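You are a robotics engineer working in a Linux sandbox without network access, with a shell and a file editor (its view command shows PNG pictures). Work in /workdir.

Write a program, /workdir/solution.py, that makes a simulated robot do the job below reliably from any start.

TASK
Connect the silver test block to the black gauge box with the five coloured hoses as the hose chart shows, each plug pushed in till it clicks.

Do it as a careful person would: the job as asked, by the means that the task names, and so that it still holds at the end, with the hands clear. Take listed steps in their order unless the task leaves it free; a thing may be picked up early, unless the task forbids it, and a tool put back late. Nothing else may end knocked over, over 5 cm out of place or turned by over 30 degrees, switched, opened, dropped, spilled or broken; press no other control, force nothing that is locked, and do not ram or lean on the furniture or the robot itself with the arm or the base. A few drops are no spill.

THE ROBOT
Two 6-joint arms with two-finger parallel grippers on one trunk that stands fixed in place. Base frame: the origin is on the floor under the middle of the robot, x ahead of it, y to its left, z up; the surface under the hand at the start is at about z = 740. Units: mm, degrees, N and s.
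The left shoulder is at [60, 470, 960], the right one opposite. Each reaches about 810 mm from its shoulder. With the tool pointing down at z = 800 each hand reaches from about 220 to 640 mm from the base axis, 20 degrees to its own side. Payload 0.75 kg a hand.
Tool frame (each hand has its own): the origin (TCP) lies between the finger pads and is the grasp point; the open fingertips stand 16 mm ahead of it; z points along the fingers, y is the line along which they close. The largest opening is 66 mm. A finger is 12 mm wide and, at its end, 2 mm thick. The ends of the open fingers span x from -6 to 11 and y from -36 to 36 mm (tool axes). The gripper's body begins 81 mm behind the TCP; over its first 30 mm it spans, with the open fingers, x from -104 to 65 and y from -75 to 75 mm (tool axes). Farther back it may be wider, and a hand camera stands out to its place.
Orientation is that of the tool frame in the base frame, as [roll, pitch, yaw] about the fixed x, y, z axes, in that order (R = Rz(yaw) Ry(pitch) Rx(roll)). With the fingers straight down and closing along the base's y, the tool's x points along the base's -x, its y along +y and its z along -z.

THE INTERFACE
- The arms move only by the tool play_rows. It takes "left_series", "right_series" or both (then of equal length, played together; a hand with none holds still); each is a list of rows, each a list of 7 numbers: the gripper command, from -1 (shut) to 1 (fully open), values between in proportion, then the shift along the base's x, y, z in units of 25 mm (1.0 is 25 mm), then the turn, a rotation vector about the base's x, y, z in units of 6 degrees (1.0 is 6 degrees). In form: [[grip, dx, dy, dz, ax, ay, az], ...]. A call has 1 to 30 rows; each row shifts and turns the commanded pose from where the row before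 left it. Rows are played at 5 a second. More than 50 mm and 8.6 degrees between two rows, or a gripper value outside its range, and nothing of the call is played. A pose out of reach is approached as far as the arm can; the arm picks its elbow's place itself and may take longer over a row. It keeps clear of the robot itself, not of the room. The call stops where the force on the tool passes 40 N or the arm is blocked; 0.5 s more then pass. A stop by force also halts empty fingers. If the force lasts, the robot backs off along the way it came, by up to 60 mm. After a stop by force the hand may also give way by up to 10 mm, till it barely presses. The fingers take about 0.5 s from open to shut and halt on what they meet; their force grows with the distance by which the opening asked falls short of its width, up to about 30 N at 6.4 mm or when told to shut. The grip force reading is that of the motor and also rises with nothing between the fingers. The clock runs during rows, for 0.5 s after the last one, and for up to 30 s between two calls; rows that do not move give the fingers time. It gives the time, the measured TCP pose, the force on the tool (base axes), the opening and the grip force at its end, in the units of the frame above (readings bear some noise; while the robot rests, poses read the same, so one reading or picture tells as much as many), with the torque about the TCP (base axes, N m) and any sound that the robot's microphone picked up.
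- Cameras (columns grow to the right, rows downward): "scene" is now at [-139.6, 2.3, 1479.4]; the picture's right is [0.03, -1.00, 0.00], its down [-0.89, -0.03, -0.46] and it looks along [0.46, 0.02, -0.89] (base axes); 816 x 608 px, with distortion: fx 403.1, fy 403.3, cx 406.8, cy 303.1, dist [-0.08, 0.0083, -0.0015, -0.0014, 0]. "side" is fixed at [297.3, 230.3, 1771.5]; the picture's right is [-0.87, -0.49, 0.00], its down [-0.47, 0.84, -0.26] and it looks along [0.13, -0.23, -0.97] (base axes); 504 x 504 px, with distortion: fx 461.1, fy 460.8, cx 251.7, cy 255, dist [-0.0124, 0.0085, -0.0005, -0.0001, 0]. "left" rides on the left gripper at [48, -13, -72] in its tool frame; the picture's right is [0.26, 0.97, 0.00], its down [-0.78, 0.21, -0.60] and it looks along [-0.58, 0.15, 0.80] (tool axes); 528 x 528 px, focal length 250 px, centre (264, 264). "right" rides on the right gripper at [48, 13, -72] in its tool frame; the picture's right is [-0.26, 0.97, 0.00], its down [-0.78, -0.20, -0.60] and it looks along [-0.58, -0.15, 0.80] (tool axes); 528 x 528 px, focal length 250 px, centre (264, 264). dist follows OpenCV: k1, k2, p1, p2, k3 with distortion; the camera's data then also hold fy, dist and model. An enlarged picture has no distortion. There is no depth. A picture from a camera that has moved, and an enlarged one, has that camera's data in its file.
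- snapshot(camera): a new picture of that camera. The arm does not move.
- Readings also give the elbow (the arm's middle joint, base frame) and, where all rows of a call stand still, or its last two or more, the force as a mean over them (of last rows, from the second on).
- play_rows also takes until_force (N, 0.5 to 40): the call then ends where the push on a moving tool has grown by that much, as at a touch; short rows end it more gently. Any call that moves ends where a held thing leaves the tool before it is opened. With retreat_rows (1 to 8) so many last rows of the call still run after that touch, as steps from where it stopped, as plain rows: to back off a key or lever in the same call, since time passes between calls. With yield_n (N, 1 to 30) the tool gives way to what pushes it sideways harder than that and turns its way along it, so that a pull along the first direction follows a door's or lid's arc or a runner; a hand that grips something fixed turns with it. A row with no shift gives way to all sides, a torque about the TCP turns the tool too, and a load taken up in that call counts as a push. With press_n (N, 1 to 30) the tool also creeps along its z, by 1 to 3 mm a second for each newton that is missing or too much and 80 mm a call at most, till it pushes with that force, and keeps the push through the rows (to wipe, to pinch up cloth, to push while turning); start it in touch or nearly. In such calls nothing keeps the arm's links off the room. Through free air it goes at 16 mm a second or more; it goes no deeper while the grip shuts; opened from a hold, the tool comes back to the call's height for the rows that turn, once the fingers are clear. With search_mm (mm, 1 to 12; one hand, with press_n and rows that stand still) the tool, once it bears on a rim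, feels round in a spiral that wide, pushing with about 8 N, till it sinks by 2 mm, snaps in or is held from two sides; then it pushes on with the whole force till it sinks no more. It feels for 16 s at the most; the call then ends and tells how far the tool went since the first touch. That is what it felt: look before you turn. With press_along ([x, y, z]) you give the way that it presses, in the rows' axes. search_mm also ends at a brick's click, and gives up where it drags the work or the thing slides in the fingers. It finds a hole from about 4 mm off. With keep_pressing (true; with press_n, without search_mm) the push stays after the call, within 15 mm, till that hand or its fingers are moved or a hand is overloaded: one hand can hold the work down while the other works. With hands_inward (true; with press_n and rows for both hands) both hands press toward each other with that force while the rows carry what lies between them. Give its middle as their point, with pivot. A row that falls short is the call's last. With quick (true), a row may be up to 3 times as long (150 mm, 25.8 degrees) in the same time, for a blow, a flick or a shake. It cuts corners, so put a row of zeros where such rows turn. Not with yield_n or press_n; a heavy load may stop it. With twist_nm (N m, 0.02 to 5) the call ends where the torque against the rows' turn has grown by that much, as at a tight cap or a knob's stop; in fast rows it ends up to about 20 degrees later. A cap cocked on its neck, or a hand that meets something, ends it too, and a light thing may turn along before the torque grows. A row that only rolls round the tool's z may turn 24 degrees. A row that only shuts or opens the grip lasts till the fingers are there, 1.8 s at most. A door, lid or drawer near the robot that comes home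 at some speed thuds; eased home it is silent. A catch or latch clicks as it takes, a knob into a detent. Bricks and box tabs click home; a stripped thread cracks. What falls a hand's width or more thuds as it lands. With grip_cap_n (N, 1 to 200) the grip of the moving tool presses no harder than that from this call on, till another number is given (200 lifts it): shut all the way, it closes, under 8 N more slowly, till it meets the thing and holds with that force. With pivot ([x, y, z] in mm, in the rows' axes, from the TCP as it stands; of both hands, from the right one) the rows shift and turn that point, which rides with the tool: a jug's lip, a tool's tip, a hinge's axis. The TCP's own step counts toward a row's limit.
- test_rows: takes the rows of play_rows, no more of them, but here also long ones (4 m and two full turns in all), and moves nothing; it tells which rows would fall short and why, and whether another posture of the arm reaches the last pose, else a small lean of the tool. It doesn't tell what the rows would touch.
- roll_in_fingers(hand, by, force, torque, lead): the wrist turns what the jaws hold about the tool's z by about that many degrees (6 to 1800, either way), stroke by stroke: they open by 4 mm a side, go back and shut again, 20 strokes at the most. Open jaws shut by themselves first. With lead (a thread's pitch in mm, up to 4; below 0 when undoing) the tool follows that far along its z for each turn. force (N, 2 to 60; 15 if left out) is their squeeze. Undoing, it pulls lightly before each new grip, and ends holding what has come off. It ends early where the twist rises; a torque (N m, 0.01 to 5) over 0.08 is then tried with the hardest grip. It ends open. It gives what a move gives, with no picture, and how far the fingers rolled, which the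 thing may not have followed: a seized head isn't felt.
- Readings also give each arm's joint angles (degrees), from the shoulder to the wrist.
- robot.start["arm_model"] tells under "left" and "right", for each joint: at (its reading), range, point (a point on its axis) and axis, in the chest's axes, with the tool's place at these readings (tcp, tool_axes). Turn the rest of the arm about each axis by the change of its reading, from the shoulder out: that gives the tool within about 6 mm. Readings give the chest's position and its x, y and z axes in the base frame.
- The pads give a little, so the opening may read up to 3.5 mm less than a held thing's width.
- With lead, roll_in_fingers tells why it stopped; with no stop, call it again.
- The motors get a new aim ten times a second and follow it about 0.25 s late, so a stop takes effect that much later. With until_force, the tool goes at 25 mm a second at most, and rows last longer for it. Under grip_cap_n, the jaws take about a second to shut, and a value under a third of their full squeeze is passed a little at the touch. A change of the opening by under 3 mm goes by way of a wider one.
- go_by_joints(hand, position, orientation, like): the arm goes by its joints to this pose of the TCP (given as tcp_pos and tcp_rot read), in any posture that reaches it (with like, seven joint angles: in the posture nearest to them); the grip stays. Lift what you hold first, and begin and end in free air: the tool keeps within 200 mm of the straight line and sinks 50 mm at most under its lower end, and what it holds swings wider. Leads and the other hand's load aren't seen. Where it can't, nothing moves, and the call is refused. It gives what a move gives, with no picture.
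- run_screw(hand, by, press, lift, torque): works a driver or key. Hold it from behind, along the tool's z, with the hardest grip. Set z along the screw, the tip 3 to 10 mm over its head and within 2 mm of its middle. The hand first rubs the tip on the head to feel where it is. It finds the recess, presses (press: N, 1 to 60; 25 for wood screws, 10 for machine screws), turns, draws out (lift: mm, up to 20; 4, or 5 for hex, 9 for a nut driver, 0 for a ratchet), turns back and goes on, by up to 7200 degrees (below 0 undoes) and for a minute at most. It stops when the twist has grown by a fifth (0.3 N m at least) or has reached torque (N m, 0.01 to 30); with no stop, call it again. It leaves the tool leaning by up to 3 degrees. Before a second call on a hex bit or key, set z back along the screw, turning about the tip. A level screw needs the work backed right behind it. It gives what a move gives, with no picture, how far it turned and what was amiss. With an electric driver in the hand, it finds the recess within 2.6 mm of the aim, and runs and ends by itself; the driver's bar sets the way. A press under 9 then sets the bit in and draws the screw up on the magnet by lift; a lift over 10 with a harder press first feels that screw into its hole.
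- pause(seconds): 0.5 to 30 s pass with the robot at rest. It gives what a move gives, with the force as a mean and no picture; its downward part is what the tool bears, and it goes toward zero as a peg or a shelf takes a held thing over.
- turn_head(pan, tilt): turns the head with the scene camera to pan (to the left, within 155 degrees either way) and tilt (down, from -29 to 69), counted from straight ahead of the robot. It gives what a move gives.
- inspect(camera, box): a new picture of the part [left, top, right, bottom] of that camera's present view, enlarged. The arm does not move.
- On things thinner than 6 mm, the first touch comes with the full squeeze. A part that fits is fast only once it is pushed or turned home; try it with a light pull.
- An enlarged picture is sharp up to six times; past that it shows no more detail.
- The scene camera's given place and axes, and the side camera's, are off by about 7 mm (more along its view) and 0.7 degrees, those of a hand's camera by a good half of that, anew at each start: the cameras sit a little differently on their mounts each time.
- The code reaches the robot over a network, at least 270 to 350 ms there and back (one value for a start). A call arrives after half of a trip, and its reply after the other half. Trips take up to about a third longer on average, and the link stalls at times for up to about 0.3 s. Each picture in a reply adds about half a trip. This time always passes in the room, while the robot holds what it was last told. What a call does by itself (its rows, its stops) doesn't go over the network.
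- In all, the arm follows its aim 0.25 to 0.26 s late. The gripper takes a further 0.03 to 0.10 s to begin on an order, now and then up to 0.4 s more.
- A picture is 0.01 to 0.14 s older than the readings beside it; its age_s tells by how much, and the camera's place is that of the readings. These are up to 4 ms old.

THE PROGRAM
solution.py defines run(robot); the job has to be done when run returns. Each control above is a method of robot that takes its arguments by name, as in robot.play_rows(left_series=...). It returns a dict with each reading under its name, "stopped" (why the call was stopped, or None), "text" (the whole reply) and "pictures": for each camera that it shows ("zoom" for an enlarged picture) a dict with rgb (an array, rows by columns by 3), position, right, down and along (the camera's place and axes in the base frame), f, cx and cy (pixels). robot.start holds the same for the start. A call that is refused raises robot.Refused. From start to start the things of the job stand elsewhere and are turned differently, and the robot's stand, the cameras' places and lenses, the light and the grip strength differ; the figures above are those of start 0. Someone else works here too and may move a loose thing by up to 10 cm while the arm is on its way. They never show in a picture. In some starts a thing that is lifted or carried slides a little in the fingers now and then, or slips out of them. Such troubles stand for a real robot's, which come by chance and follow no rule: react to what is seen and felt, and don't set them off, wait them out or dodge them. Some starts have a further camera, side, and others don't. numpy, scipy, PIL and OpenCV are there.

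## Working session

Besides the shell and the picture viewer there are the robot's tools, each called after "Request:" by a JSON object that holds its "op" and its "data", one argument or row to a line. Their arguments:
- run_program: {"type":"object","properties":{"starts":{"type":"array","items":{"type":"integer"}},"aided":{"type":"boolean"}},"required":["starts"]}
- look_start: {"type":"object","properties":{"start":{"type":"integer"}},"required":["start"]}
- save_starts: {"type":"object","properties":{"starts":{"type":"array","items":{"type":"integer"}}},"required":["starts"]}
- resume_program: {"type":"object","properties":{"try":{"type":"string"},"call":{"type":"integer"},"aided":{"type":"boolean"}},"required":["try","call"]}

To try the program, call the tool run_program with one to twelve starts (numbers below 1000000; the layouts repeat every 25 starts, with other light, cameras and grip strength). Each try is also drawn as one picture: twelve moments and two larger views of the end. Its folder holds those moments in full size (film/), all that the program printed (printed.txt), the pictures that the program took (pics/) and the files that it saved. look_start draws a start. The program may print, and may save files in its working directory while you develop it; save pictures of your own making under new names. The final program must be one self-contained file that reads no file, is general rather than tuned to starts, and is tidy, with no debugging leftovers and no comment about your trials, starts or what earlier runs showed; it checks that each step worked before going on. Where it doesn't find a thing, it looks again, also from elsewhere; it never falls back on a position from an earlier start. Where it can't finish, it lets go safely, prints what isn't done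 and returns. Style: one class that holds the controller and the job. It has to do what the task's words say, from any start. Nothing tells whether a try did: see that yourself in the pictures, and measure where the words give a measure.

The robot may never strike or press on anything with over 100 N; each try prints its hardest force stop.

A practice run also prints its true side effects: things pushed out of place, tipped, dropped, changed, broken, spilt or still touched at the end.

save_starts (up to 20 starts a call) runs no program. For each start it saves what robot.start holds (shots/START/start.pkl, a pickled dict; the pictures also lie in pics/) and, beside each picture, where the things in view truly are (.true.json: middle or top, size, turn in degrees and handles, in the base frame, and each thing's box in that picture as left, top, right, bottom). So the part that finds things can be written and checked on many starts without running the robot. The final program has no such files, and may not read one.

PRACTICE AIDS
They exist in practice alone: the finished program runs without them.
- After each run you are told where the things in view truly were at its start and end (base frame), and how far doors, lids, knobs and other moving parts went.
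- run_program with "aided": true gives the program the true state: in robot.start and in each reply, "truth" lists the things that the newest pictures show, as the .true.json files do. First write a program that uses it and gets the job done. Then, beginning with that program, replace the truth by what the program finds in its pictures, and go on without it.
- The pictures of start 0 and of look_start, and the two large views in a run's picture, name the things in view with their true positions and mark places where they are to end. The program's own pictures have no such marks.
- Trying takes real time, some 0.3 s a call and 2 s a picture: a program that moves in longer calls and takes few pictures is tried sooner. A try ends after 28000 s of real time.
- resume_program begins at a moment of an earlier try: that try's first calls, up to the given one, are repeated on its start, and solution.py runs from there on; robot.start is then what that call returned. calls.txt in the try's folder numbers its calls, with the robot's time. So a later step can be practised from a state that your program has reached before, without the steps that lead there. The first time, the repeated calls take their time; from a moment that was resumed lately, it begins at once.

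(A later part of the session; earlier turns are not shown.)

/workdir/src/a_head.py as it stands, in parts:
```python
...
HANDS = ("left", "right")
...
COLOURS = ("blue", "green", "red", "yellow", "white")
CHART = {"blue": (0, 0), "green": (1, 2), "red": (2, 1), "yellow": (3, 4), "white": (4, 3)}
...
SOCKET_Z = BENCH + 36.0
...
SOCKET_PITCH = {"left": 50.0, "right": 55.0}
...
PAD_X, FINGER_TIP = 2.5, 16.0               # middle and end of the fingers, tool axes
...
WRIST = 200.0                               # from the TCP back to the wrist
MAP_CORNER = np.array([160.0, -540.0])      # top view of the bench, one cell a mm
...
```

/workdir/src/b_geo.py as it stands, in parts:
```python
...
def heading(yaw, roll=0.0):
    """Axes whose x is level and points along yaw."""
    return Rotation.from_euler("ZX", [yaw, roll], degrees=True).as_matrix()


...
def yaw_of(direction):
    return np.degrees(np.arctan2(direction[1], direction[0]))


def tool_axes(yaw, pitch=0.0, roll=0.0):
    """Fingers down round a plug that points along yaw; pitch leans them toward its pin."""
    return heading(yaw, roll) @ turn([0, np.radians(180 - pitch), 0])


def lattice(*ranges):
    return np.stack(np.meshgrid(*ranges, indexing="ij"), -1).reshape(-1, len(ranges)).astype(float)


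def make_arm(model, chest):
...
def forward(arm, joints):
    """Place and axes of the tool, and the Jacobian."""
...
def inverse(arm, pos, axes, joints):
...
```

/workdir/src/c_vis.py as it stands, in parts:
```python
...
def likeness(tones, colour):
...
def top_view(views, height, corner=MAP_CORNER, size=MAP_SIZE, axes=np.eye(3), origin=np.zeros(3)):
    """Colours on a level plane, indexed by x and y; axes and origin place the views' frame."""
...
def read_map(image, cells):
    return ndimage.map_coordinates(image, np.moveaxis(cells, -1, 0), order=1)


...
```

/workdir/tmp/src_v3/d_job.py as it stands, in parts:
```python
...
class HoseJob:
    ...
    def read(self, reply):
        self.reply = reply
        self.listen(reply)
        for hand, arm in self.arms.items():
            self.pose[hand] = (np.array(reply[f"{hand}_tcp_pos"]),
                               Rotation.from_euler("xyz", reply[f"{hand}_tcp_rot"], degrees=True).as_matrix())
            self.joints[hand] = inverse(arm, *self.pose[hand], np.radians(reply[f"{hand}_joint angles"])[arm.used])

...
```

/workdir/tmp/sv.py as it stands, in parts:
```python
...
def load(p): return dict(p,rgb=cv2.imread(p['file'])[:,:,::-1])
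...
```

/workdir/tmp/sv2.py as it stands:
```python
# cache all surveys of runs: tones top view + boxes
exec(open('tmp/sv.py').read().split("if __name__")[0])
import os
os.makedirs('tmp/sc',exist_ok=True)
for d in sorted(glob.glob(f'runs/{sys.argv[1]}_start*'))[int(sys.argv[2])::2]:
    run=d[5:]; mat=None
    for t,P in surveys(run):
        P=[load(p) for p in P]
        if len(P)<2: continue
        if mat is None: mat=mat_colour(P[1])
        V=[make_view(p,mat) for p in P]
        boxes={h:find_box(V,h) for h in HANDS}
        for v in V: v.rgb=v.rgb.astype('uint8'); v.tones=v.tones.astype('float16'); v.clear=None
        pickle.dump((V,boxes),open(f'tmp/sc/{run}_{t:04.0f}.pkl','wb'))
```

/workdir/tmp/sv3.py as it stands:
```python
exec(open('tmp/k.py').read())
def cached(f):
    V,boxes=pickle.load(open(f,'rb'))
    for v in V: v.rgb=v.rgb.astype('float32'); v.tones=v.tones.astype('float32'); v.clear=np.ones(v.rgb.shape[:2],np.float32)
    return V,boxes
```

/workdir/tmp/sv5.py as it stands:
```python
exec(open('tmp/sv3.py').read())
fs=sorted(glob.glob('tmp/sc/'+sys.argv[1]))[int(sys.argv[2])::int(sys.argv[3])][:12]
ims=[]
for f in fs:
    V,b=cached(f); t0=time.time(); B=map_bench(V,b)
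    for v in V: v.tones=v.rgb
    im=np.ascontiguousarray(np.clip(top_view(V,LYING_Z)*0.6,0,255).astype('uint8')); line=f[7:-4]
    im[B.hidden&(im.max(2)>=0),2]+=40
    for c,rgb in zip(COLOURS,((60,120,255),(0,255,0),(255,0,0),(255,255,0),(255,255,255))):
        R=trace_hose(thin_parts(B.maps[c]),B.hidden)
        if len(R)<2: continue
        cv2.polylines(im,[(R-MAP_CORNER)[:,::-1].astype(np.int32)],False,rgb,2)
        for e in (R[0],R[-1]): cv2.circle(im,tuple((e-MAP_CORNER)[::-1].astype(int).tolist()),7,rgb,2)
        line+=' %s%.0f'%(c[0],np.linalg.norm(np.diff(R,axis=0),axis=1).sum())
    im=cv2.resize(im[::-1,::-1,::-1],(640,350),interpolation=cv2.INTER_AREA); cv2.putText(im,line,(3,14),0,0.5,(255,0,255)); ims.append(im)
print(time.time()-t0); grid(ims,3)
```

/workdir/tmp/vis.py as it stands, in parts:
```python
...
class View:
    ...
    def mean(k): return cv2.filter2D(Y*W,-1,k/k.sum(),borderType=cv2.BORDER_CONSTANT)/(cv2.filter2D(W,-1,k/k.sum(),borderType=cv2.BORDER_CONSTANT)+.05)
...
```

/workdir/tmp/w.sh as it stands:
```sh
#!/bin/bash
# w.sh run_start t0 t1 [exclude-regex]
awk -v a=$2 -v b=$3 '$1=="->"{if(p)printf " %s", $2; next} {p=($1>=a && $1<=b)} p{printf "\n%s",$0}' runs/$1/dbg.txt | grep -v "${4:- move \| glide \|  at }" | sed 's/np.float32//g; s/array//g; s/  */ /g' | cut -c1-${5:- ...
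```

View /workdir/tmp/a.png

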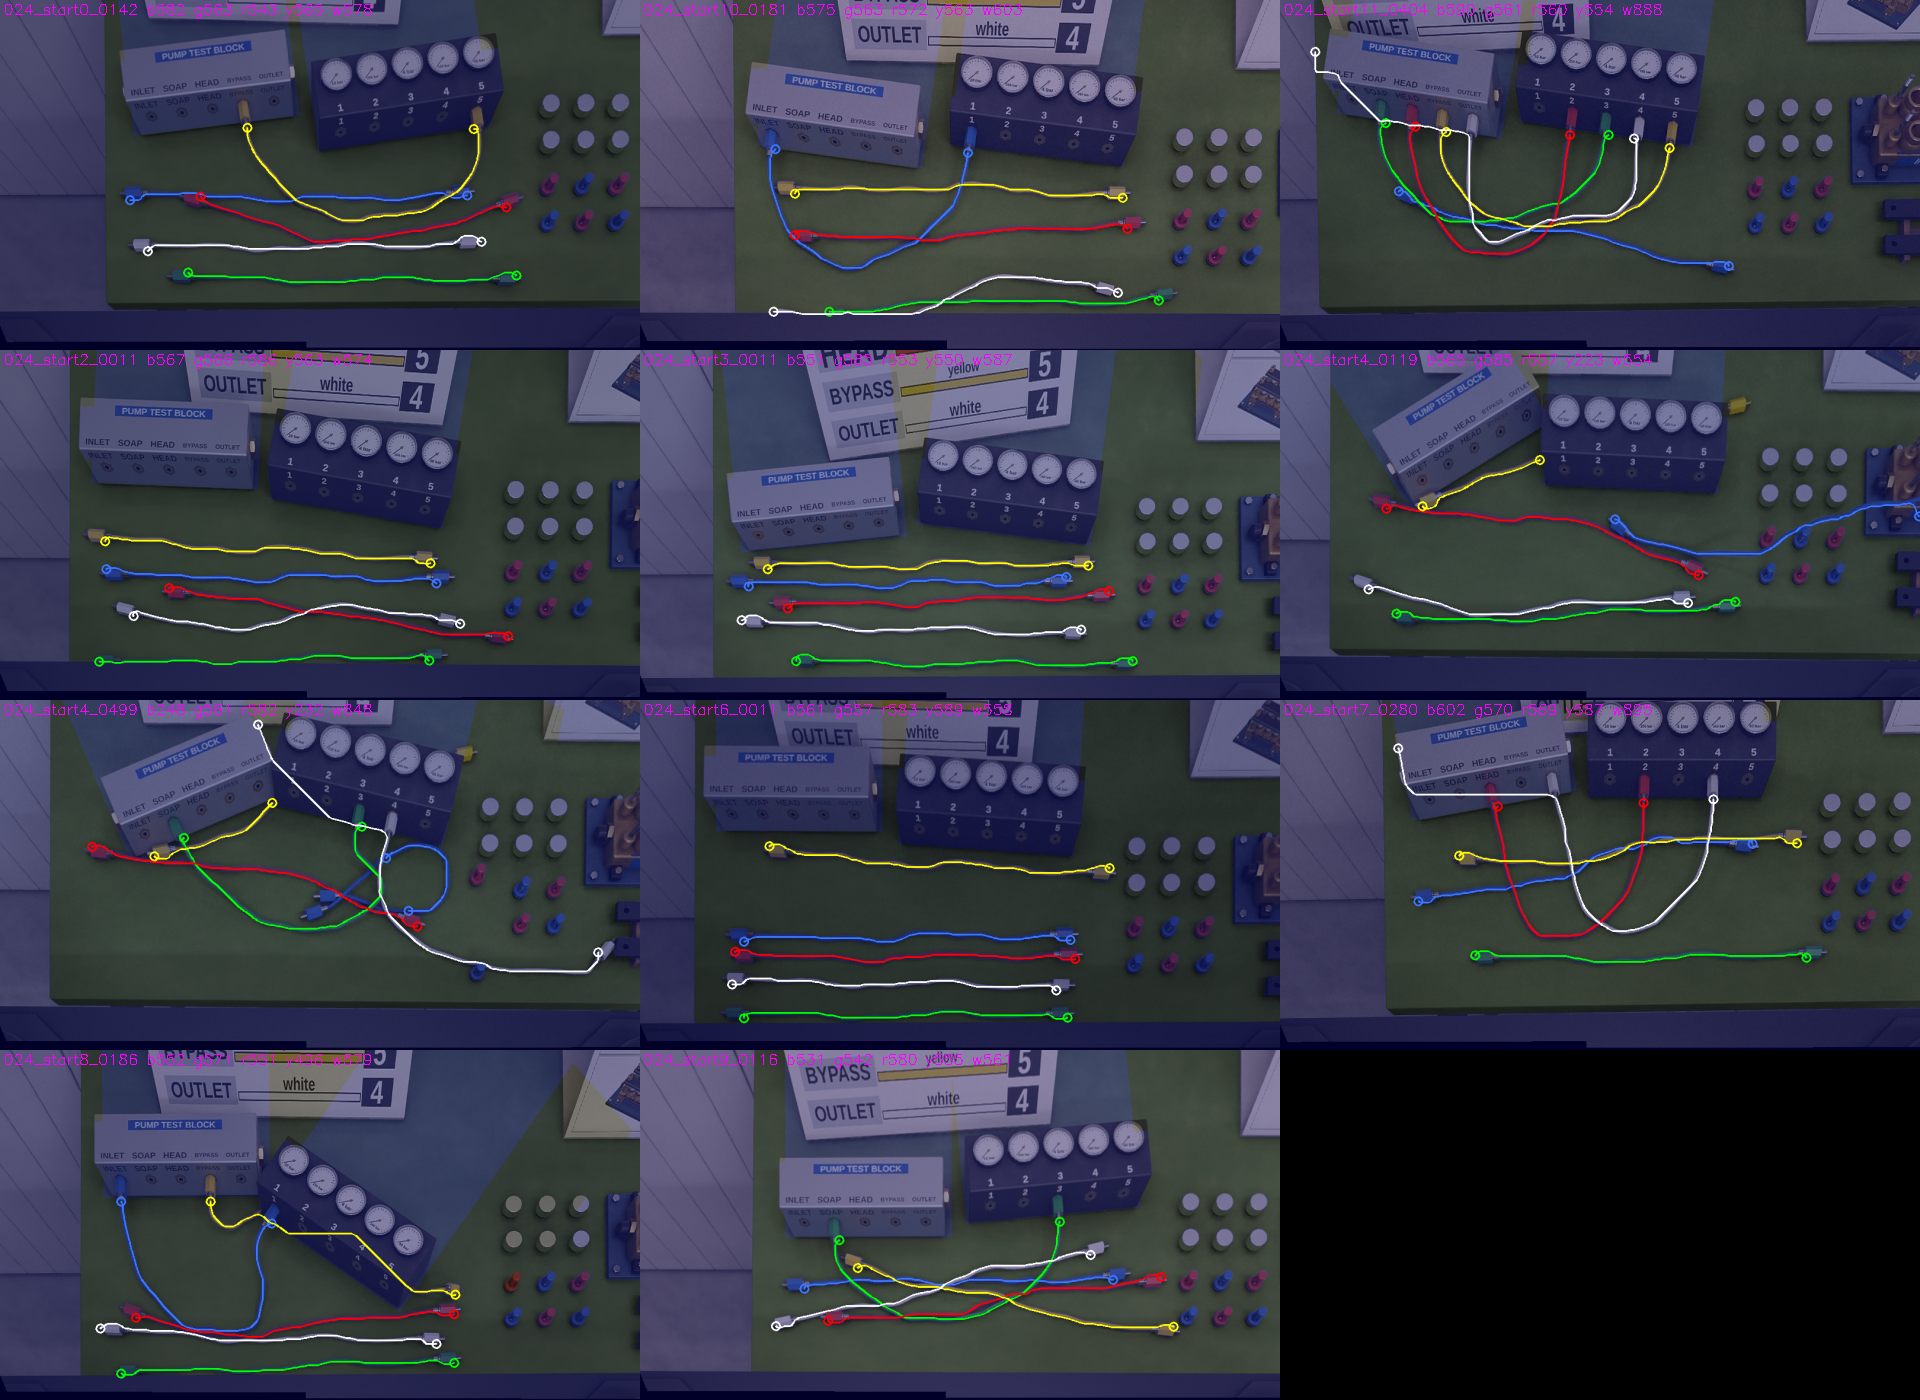

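```bash
cd /workdir && tmp/w.sh 024_start4 70 119 " glide " 150 | grep -v "slide F\| move right .* err" | tail -32; grep -a "side effects\|STOP" -r runs/024_start4/calls.txt | head -3; sed -n 60,90p runs/024_start4/calls.txt | cut -c1-150 | tail -14
```

```text
 72.3 move left [539.53 365.03 835.6 ] err [ 3.37 -0.93 2.5 ] [ 0.09 0. -0.07]
 74.5 held right [ 3.09 -0.56 11.39] pitch 22.78 yaw 0.91 q 0.56 gap 15.70 o017
 74.5 socket right q 0.73 shown 0.58 sd [1.38 0.27 0.7 ] [0.66 1.31 1.46] rel [47.05 -1.61 -2.73] o018
 74.5 at [503.56 77.93 776.18] [-16.79 6.73 3.04] skew [ 1.1 -1.11 -0.56]
 76.8 held right [ 2.96 -0.59 11.6 ] pitch 22.71 yaw 0.96 q 0.58 gap 15.70 o019
 76.8 socket right q 0.66 shown 0.98 sd [0.37 0.06 0.17] [0.4 0.49 0.52] rel [41.78 -1.84 6.63] o020
 76.8 at [499.16 76.49 776.05] [-4.41 -1.44 -0.13] skew [1.81 0.79 1.16]
 80.5 held right [ 2.88 -0.62 11.72] pitch 22.66 yaw 0.95 q 0.56 gap 15.70 o021
 80.5 socket right q 0.55 shown 0.56 sd [0.46 0.09 0.25] [0.43 0.46 0.53] rel [33.89 -1.26 0.99] o022
 80.5 at [498.92 77.12 776.28] [-0.24 0.63 0.23] skew [1.75 0.99 1.18]
 86.5 lined [57.18 -0.98 3.6 ] q [52.65 53.71 72.97 9.25 0.64 54.93]
 95.7 RESULT blue right lean [26. 42.] seated False click False [-1.65 0.66 11.36]
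 95.7 held right [ 2.91 -0.61 11.7 ] pitch 22.71 yaw 0.89 q 0.57 gap 15.70 o023
 95.7 socket right q 0.31 shown 0.20 sd [1.27 0.3 0.61] [0.62 0.73 0.72] rel [ 25.83 -10.59 1.04] o024
100.8 held right [ 3.09 -0.55 11.42] pitch 22.84 yaw 0.83 q 0.56 gap 15.70 o025
100.8 socket right q 0.71 shown 1.00 sd [0.59 0.1 0.23] [0.51 0.89 0.91] rel [71.1 -9.16 -1.82] o026
100.8 at [497.82 74.43 776.37] [-5.74 -3.5 0.19] skew [ 2.69 -0.11 1.07]
105.0 held right [ 3.02 -0.59 11.56] pitch 22.81 yaw 0.83 q 0.55 gap 15.70 o027
105.0 socket right q 0.46 shown 0.17 sd [2.29 0.56 1.33] [0.82 1.46 1.39] rel [ 44.92 -25.3 8.29] o028
115.2 HEARD pop call 80
118.9 move left [300 470 980] err [ 1.2 -0.4 10.1] [ 0.99 -0.99 0.2 ]
118.9 box left [558. 203.5] 31.65 1.24 1.84
118.9 box right [517.75 -52.25] -2.85 1.17 1.34
118.9 hose blue 0 [('right', ([452., -31.]), 55.0, (1.4))]
118.9 hose green 0 [('left', ([298., 330.]), 90.0, (1.38)), ('right', ([ 318., -217.]), -85.0, (1.38))]
118.9 hose red 0 [('left', ([494., 369.]), 80.0, (1.34)), ('right', ([ 382., -160.]), -115.0, (1.39))]
118.9 hose yellow 0 [('left', ([490., 288.]), 115.0, (1.26))]
118.9 hose white 0 [('left', ([358., 400.]), 80.0, (1.26)), ('right', ([ 333., -140.]), -85.0, (1.23))]
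118.9 ==== connect red
77 111.8 s play_rows
78 113.2 s play_rows
79 115.2 s play_rows
80 118.9 s play_rows
81 119.2 s inspect
82 119.8 s inspect
83 127.5 s play_rows
84 127.8 s inspect
85 128.6 s inspect
86 129.2 s inspect
87 134.1 s play_rows
88 134.4 s inspect
89 134.9 s inspect
90 142.9 s play_rows
```

```bash
cd /workdir && python3 - <<'E'
import pickle,numpy as np
np.set_printoptions(precision=0,suppress=True,linewidth=200)
am,L=pickle.load(open('runs/024_start4/log.pkl','rb'))
for i,(n,kw,r) in enumerate(L):
    if n=='play_rows' and 82<r['t']<120:
        print(i+1,r['t'],len(list(kw.values())[0]),np.array(r['right_tcp_pos']),np.array(r['right_tcp_rot']),r['right_finger_gap'],np.array(r['right_ft_force']),np.array(r['right_joint angles'])[[0,1,3,4,5,6]],[np.array(t['centre']) for t in r['truth'] if t['name']=='blue test plug'],r.get('heard') or '')
E
ls runs/024_start4/film; python3 - <<'E'
import json,glob,numpy as np
for s in range(25):
    T=json.load(open(f'/workdir/shots/{s}/pics/000_scene.true.json'))
    T=T if isinstance(T,list) else T.get('things')
    o={t['name']:t for t in T}
    def socks(t,p,d):
        y=np.radians((t['yaw']+180)%180-90); c=np.array(t['centre'][:2]); a=np.array([np.cos(y),np.sin(y)]); b=np.array([-a[1],a[0]])
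        return [(c-d*a+k*p*b).round().astype(int).tolist() for k in (2,-2)],round(np.degrees(y))
    try: print(s,*socks(o['silver test block'],50,40),*socks(o['black gauge box'],55,45),o['black gauge box']['centre'][2],o['black gauge box']['tilt'])
    except KeyError as e: print(s,e)
E
```

```text
59 82.3 2 [465.  70. 788.] [135.  18. 162.] 15.7 [ 9. 12. -6.] [53. 54. 69.  8.  9. 57.] [array([568., 366., 776.]), array([481.,  65., 778.])] 
60 83.7 3 [468.  70. 788.] [133.  19. 160.] 15.7 [ 9. 10. -6.] [53. 54. 71.  6.  6. 58.] [array([568., 366., 776.]), array([484.,  65., 778.])] 
61 85.1 3 [468.  69. 787.] [131.  20. 160.] 15.7 [ 9. 10. -6.] [53. 54. 73.  8.  2. 56.] [array([568., 366., 776.]), array([482.,  67., 778.])] 
62 86.5 3 [470.  68. 789.] [130.  20. 159.] 15.7 [ 5.  5. -5.] [53. 54. 73. 10.  1. 54.] [array([568., 366., 776.]), array([485.,  68., 781.])] 
63 87.8 2 [471.  69. 791.] [130.  20. 159.] 15.7 [-4. -2. -3.] [53. 54. 73.  9.  1. 55.] [array([568., 366., 776.]), array([486.,  68., 783.])] 
64 89.1 2 [471.  70. 793.] [130.  20. 159.] 15.7 [-6. -3. -2.] [53. 54. 72. 14.  1. 50.] [array([568., 366., 776.]), array([486.,  69., 785.])] 
65 90.4 2 [471.  70. 794.] [130.  20. 159.] 15.7 [-5.  1. -4.] [53. 54. 73. 16.  1. 48.] [array([568., 366., 776.]), array([487.,  69., 785.])] 
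66 91.6 2 [472.  70. 794.] [130.  20. 159.] 15.7 [-10.  -1.  -4.] [53. 54. 72. 16.  1. 48.] [array([568., 366., 776.]), array([487.,  69., 786.])] 
67 92.8 2 [472.  70. 794.] [130.  20. 159.] 15.7 [-12.  -2.  -5.] [53. 54. 72. 16.  1. 48.] [array([568., 366., 776.]), array([487.,  69., 786.])] 
68 94.1 2 [472.  70. 795.] [130.  20. 159.] 15.7 [-17.  -3.  -4.] [52. 53. 72. 17.  1. 47.] [array([568., 366., 776.]), array([488.,  69., 787.])] 
69 95.7 2 [470.  72. 795.] [130.  20. 159.] 15.7 [ 7.  5. -4.] [53. 54. 72. 20.  1. 45.] [array([568., 366., 776.]), array([486.,  71., 787.])] 
71 99.0 7 [447.  73. 785.] [129.  20. 159.] 15.7 [ 9.  8. -7.] [55. 53. 77. 22. -4. 45.] [array([568., 366., 776.]), array([467.,  66., 775.])] 
72 100.8 7 [425.  78. 790.] [131.  17. 160.] 15.7 [-1. -1. -3.] [56. 51. 78. 16. -0. 53.] [array([568., 366., 776.]), array([442.,  76., 781.])] 
74 105.0 9 [451.  76. 806.] [129.  16. 161.] 15.7 [-3. -2.  4.] [53. 51. 75. 67.  4. -0.] [array([568., 366., 776.]), array([466.,  75., 801.])] 
76 110.6 20 [ 386. -134.  781.] [177.  22. 139.] 14.8 [ 2. 10.  3.] [ 55.  38.  93. -29.  52. 114.] [array([566., 360., 777.]), array([ 390., -151.,  768.])] 
77 111.8 2 [ 386. -134.  780.] [177.  23. 139.] 14.8 [ 8. 19. -0.] [ 55.  38.  93. -29.  52. 114.] [array([566., 360., 777.]), array([ 390., -151.,  768.])] 
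78 113.2 1 [ 386. -138.  780.] [178.  23. 141.] 28.8 [ 3. 11.  0.] [ 55.  38.  93. -29.  52. 113.] [array([566., 361., 776.]), array([ 386., -152.,  767.])] 
79 115.2 6 [ 362. -131.  824.] [179.  23. 142.] 28.8 [ 4.  8. -7.] [ 58.  32.  94. -28.  59. 112.] [array([566., 361., 776.]), array([ 361., -145.,  810.])] 
80 118.9 14 [ 302. -476.  986.] [-180.   -0.  135.] 28.8 [ 0.  0. -6.] [ -1. -20. 125.  -0.  76.  44.] [array([441., -27., 747.]), array([ 297., -468.,  975.])] pop
00_0s.png
01_25s.png
02_48s.png
03_79s.png
04_101s.png
05_134s.png
06_169s.png
07_210s.png
08_265s.png
09_349s.png
10_435s.png
11_512s.png
0 'silver test block'
1 'black gauge box'
2 'silver test block'
3 'silver test block'
4 'black gauge box'
5 'black gauge box'
6 'silver test block'
7 'silver test block'
8 'silver test block'
9 'black gauge box'
10 'black gauge box'
11 'black gauge box'
12 'black gauge box'
13 'silver test block'
14 'silver test block'
15 'black gauge box'
16 'silver test block'
17 'silver test block'
18 'silver test block'
19 'black gauge box'
20 'silver test block'
21 'black gauge box'
22 'silver test block'
23 'black gauge box'
24 'silver test block'
```

```bash
cd /workdir && cat > tmp/lay.py <<'E'
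exec(open('tmp/k.py').read())
import json
def things(s):
    out=[]
    for f in glob.glob(f'shots/{s}/pics/*.true.json'):
        T=json.load(open(f)); T=T if isinstance(T,list) else T.get('things')
        for t in T:
            if not any(t['name']==u['name'] and t.get('centre')==u.get('centre') for u in out): out.append(t)
    return out
def boxes_of(s):
    o={t['name']:t for t in things(s)}; B={}
    for h,n,d in (('left','silver test block',40),('right','black gauge box',45)):
        if n in o:
            t=o[n]; A=heading(t['yaw']%180-90); B[h]=SimpleNamespace(pos=np.r_[np.array(t['centre'][:2])-d*A[:2,0],776],axes=A,t=t)
    return B
st=pickle.load(open('shots/0/start.pkl','rb'))
ARMS={h:make_arm(st['arm_model'][h],np.array(st['chest position'])) for h in HANDS}
E
python3 - <<'E'
exec(open('tmp/lay.py').read())
print(np.degrees(ARMS['right'].range).round(), ARMS['right'].points[1])
for s in range(25):
    B=boxes_of(s); print(s,*[f"{h[0]} {b.pos[:2].round()} {yaw_of(b.axes[:,0]):.0f} z{b.t['centre'][2]:.0f} t{b.t['tilt']} far {max(np.linalg.norm((b.pos+k*SOCKET_PITCH[h]*b.axes[:,1]-ARMS[h].points[1])[:2]) for k in (-2,2)):.0f} |" for h,b in B.items()])
E
```

```text
[[-175.  175.]
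 [-104.   70.]
 [   2.  178.]
 [-175.  175.]
 [-105.  126.]
 [-175.  175.]] [  59.9 -470.1  960. ]
0 r [ 506. -138.] 8 z776 t0 far 617 |
1 l [573. 125.] 12 z773 t0 far 694 |
2 r [471. -65.] -10 z776 t0 far 669 |
3 r [465. -84.] -8 z776 t0 far 650 |
4 l [583. 266.] 2 z773 t0 far 608 |
5 l [539. 226.] 22 z773 t0 far 616 |
6 r [508. -30.] -5 z776 t0 far 715 |
7
8 r [484. -86.] 6 z778 t2 far 644 |
9 l [451. 166.] 0 z773 t0 far 562 |
10 l [468. 187.] -4 z773 t0 far 555 |
11 l [538. 289.] -9 z773 t0 far 541 |
12 l [514. 283.] 8 z773 t0 far 549 |
13 r [ 480. -149.] -13 z776 t0 far 618 |
14 r [ 467. -123.] -4 z776 t0 far 617 |
15 l [442. 119.] 3 z773 t0 far 594 |
16 r [462. -69.] -6 z776 t0 far 657 |
17 r [523. -85.] 5 z776 t0 far 671 |
18 r [ 545. -217.] -10 z776 t0 far 620 |
19 l [486. 228.] -5 z773 t0 far 539 |
20
21 l [550.  88.] 7 z773 t0 far 696 |
22 r [ 514. -139.] 0 z776 t0 far 633 |
23 l [532.  65.] 6 z773 t0 far 698 |
24 r [519. -34.] -2 z776 t0 far 716 |
```

```bash
cd /workdir && python3 - <<'E'
exec(open('tmp/lay.py').read())
arm=ARMS['right']
for sock,yaw in (([500,77,776],-3),([560,60,776],0),([590,-20,776],0),([520,20,776],-5)):
    print(sock,np.linalg.norm((np.array(sock)-arm.points[1])[:2]).round())
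    for pitch in (22,28,34):
        line=f' p{pitch}'
        for roll in range(0,50,6):
            A=tool_axes(yaw,pitch,roll); pos=np.array(sock)-15*heading(yaw)[:,0]-A@[PAD_X,0,11]
            q=inverse(arm,pos,A,np.radians([50,40,80,0,40,50.])); p,r,J=forward(arm,q)
            w=np.linalg.norm(pos-WRIST*A[:,2]-arm.points[1])
            line+=f' | r{roll} w{w:.0f} '+(f'e{np.degrees(q[2]):.0f} q5 {np.degrees(q[4]):.0f}' if np.linalg.norm(p-pos)<1 else '--')
        print(line)
E
```

```text
[500, 77, 776] 702.0
 p22 | r0 w653 -- | r6 w635 -- | r12 w617 -- | r18 w600 e26 q5 57 | r24 w584 e42 q5 43 | r30 w569 e51 q5 32 | r36 w555 e58 q5 22 | r42 w543 e64 q5 14 | r48 w533 e68 q5 8
 p28 | r0 w643 -- | r6 w626 -- | r12 w609 -- | r18 w592 e35 q5 50 | r24 w577 e47 q5 38 | r30 w562 e55 q5 28 | r36 w549 e61 q5 18 | r42 w537 e66 q5 9 | r48 w527 e71 q5 -1
 p34 | r0 w635 -- | r6 w618 -- | r12 w602 e24 q5 59 | r18 w586 e40 q5 46 | r24 w571 e50 q5 36 | r30 w558 e57 q5 27 | r36 w545 e63 q5 18 | r42 w534 e68 q5 11 | r48 w524 e71 q5 9
[560, 60, 776] 729.0
 p22 | r0 w669 -- | r6 w653 -- | r12 w637 -- | r18 w622 -- | r24 w608 -- | r30 w594 e33 q5 41 | r36 w582 e43 q5 31 | r42 w572 e50 q5 24 | r48 w563 e55 q5 19
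 p28 | r0 w657 -- | r6 w641 -- | r12 w626 -- | r18 w611 -- | r24 w597 e30 q5 44 | r30 w584 e42 q5 33 | r36 w573 e49 q5 23 | r42 w563 e55 q5 15 | r48 w554 e59 q5 10
 p34 | r0 w646 -- | r6 w631 -- | r12 w616 -- | r18 w602 e23 q5 50 | r24 w589 e38 q5 37 | r30 w577 e47 q5 27 | r36 w566 e53 q5 18 | r42 w556 e58 q5 9 | r48 w548 e62 q5 1
[590, -20, 776] 695.0
 p22 | r0 w628 -- | r6 w614 -- | r12 w600 e27 q5 59 | r18 w586 e40 q5 48 | r24 w574 e49 q5 39 | r30 w562 e55 q5 31 | r36 w552 e60 q5 26 | r42 w543 e64 q5 22 | r48 w536 e67 q5 22
 p28 | r0 w614 -- | r6 w600 e27 q5 60 | r12 w586 e40 q5 48 | r18 w573 e49 q5 39 | r24 w561 e55 q5 30 | r30 w550 e61 q5 23 | r36 w540 e65 q5 16 | r42 w531 e69 q5 13 | r48 w524 e71 q5 14
 p34 | r0 w602 e25 q5 62 | r6 w588 e39 q5 50 | r12 w575 e48 q5 41 | r18 w562 e55 q5 32 | r24 w550 e61 q5 24 | r30 w540 e65 q5 16 | r36 w530 e69 q5 8 | r42 w522 e72 q5 4 | r48 w515 e75 q5 9
[520, 20, 776] 672.0
 p22 | r0 w620 -- | r6 w602 e23 q5 69 | r12 w585 e41 q5 55 | r18 w569 e51 q5 44 | r24 w553 e59 q5 34 | r30 w539 e66 q5 24 | r36 w525 e71 q5 16 | r42 w514 e75 q5 9 | r48 w504 e79 q5 9
 p28 | r0 w609 -- | r6 w593 e35 q5 60 | r12 w576 e47 q5 49 | r18 w560 e56 q5 39 | r24 w545 e63 q5 30 | r30 w531 e69 q5 20 | r36 w518 e74 q5 11 | r42 w507 e78 q5 3 | r48 w497 e81 q5 -6
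 p34 | r0 w600 e27 q5 67 | r6 w584 e42 q5 55 | r12 w568 e52 q5 46 | r18 w553 e59 q5 37 | r24 w539 e66 q5 28 | r30 w525 e71 q5 20 | r36 w513 e75 q5 13 | r42 w502 e79 q5 8 | r48 w493 e82 q5 -11
```

```bash
cd /workdir
python3 - <<'E'
exec(open('tmp/sv3.py').read())
R=[]
for f in sorted(glob.glob('tmp/sc/024_*')):
    V,b=cached(f); T=top_view(V,SOCKET_Z)
    for c in COLOURS:
        m=likeness(T,c)
        for i,h in enumerate(HANDS):
            s=b[h].pos+b[h].axes[:,1]*SOCKET_PITCH[h]*(2-CHART[c][i])
            P=(lattice(range(-22,-5,3),range(-6,7,2),[0])@b[h].axes.T+s)[:,:2]-MAP_CORNER
            br=read_map(likeness(T,'brass'),(lattice(range(-4,3,2),range(-6,7,2),[0])@b[h].axes.T+s)[:,:2]-MAP_CORNER).mean()
            R.append((c,h,read_map(m,P).mean(),f[10:-4]))
for c in COLOURS:
    for h in HANDS:
        v=np.array([r[2] for r in R if r[:2]==(c,h)]); print(c,h,np.histogram(v,np.arange(0,1.11,0.1))[0],[r[3] for r in R if r[:2]==(c,h) and 0.2<r[2]<0.6][:4])
E
```

```text
blue left [33  0  0  0  0  0  0  3 13 11  5] []
blue right [36  0  0  0  0  0  0  0 19 10  0] []
green left [49  0  0  0  0  0  0  0  2 13  1] []
green right [47  0  0  0  0  0  0  0  5 12  1] []
red left [38  0  0  0  0  0  0  0  2 24  1] []
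red right [41  0  0  0  0  0  0  0  9 13  2] []
yellow left [35  0  0  0  0  0  0  4  3 20  3] []
yellow right [38  0  0  0  0  0  0  0  7 19  1] []
white left [ 8 28  3  5  0  0  0  0  0 11 10] ['_start1_0013', '_start1_0115', '_start1_0212', '_start1_0310']
white right [44  0  0  0  0  0  0  0  2 14  5] []
```

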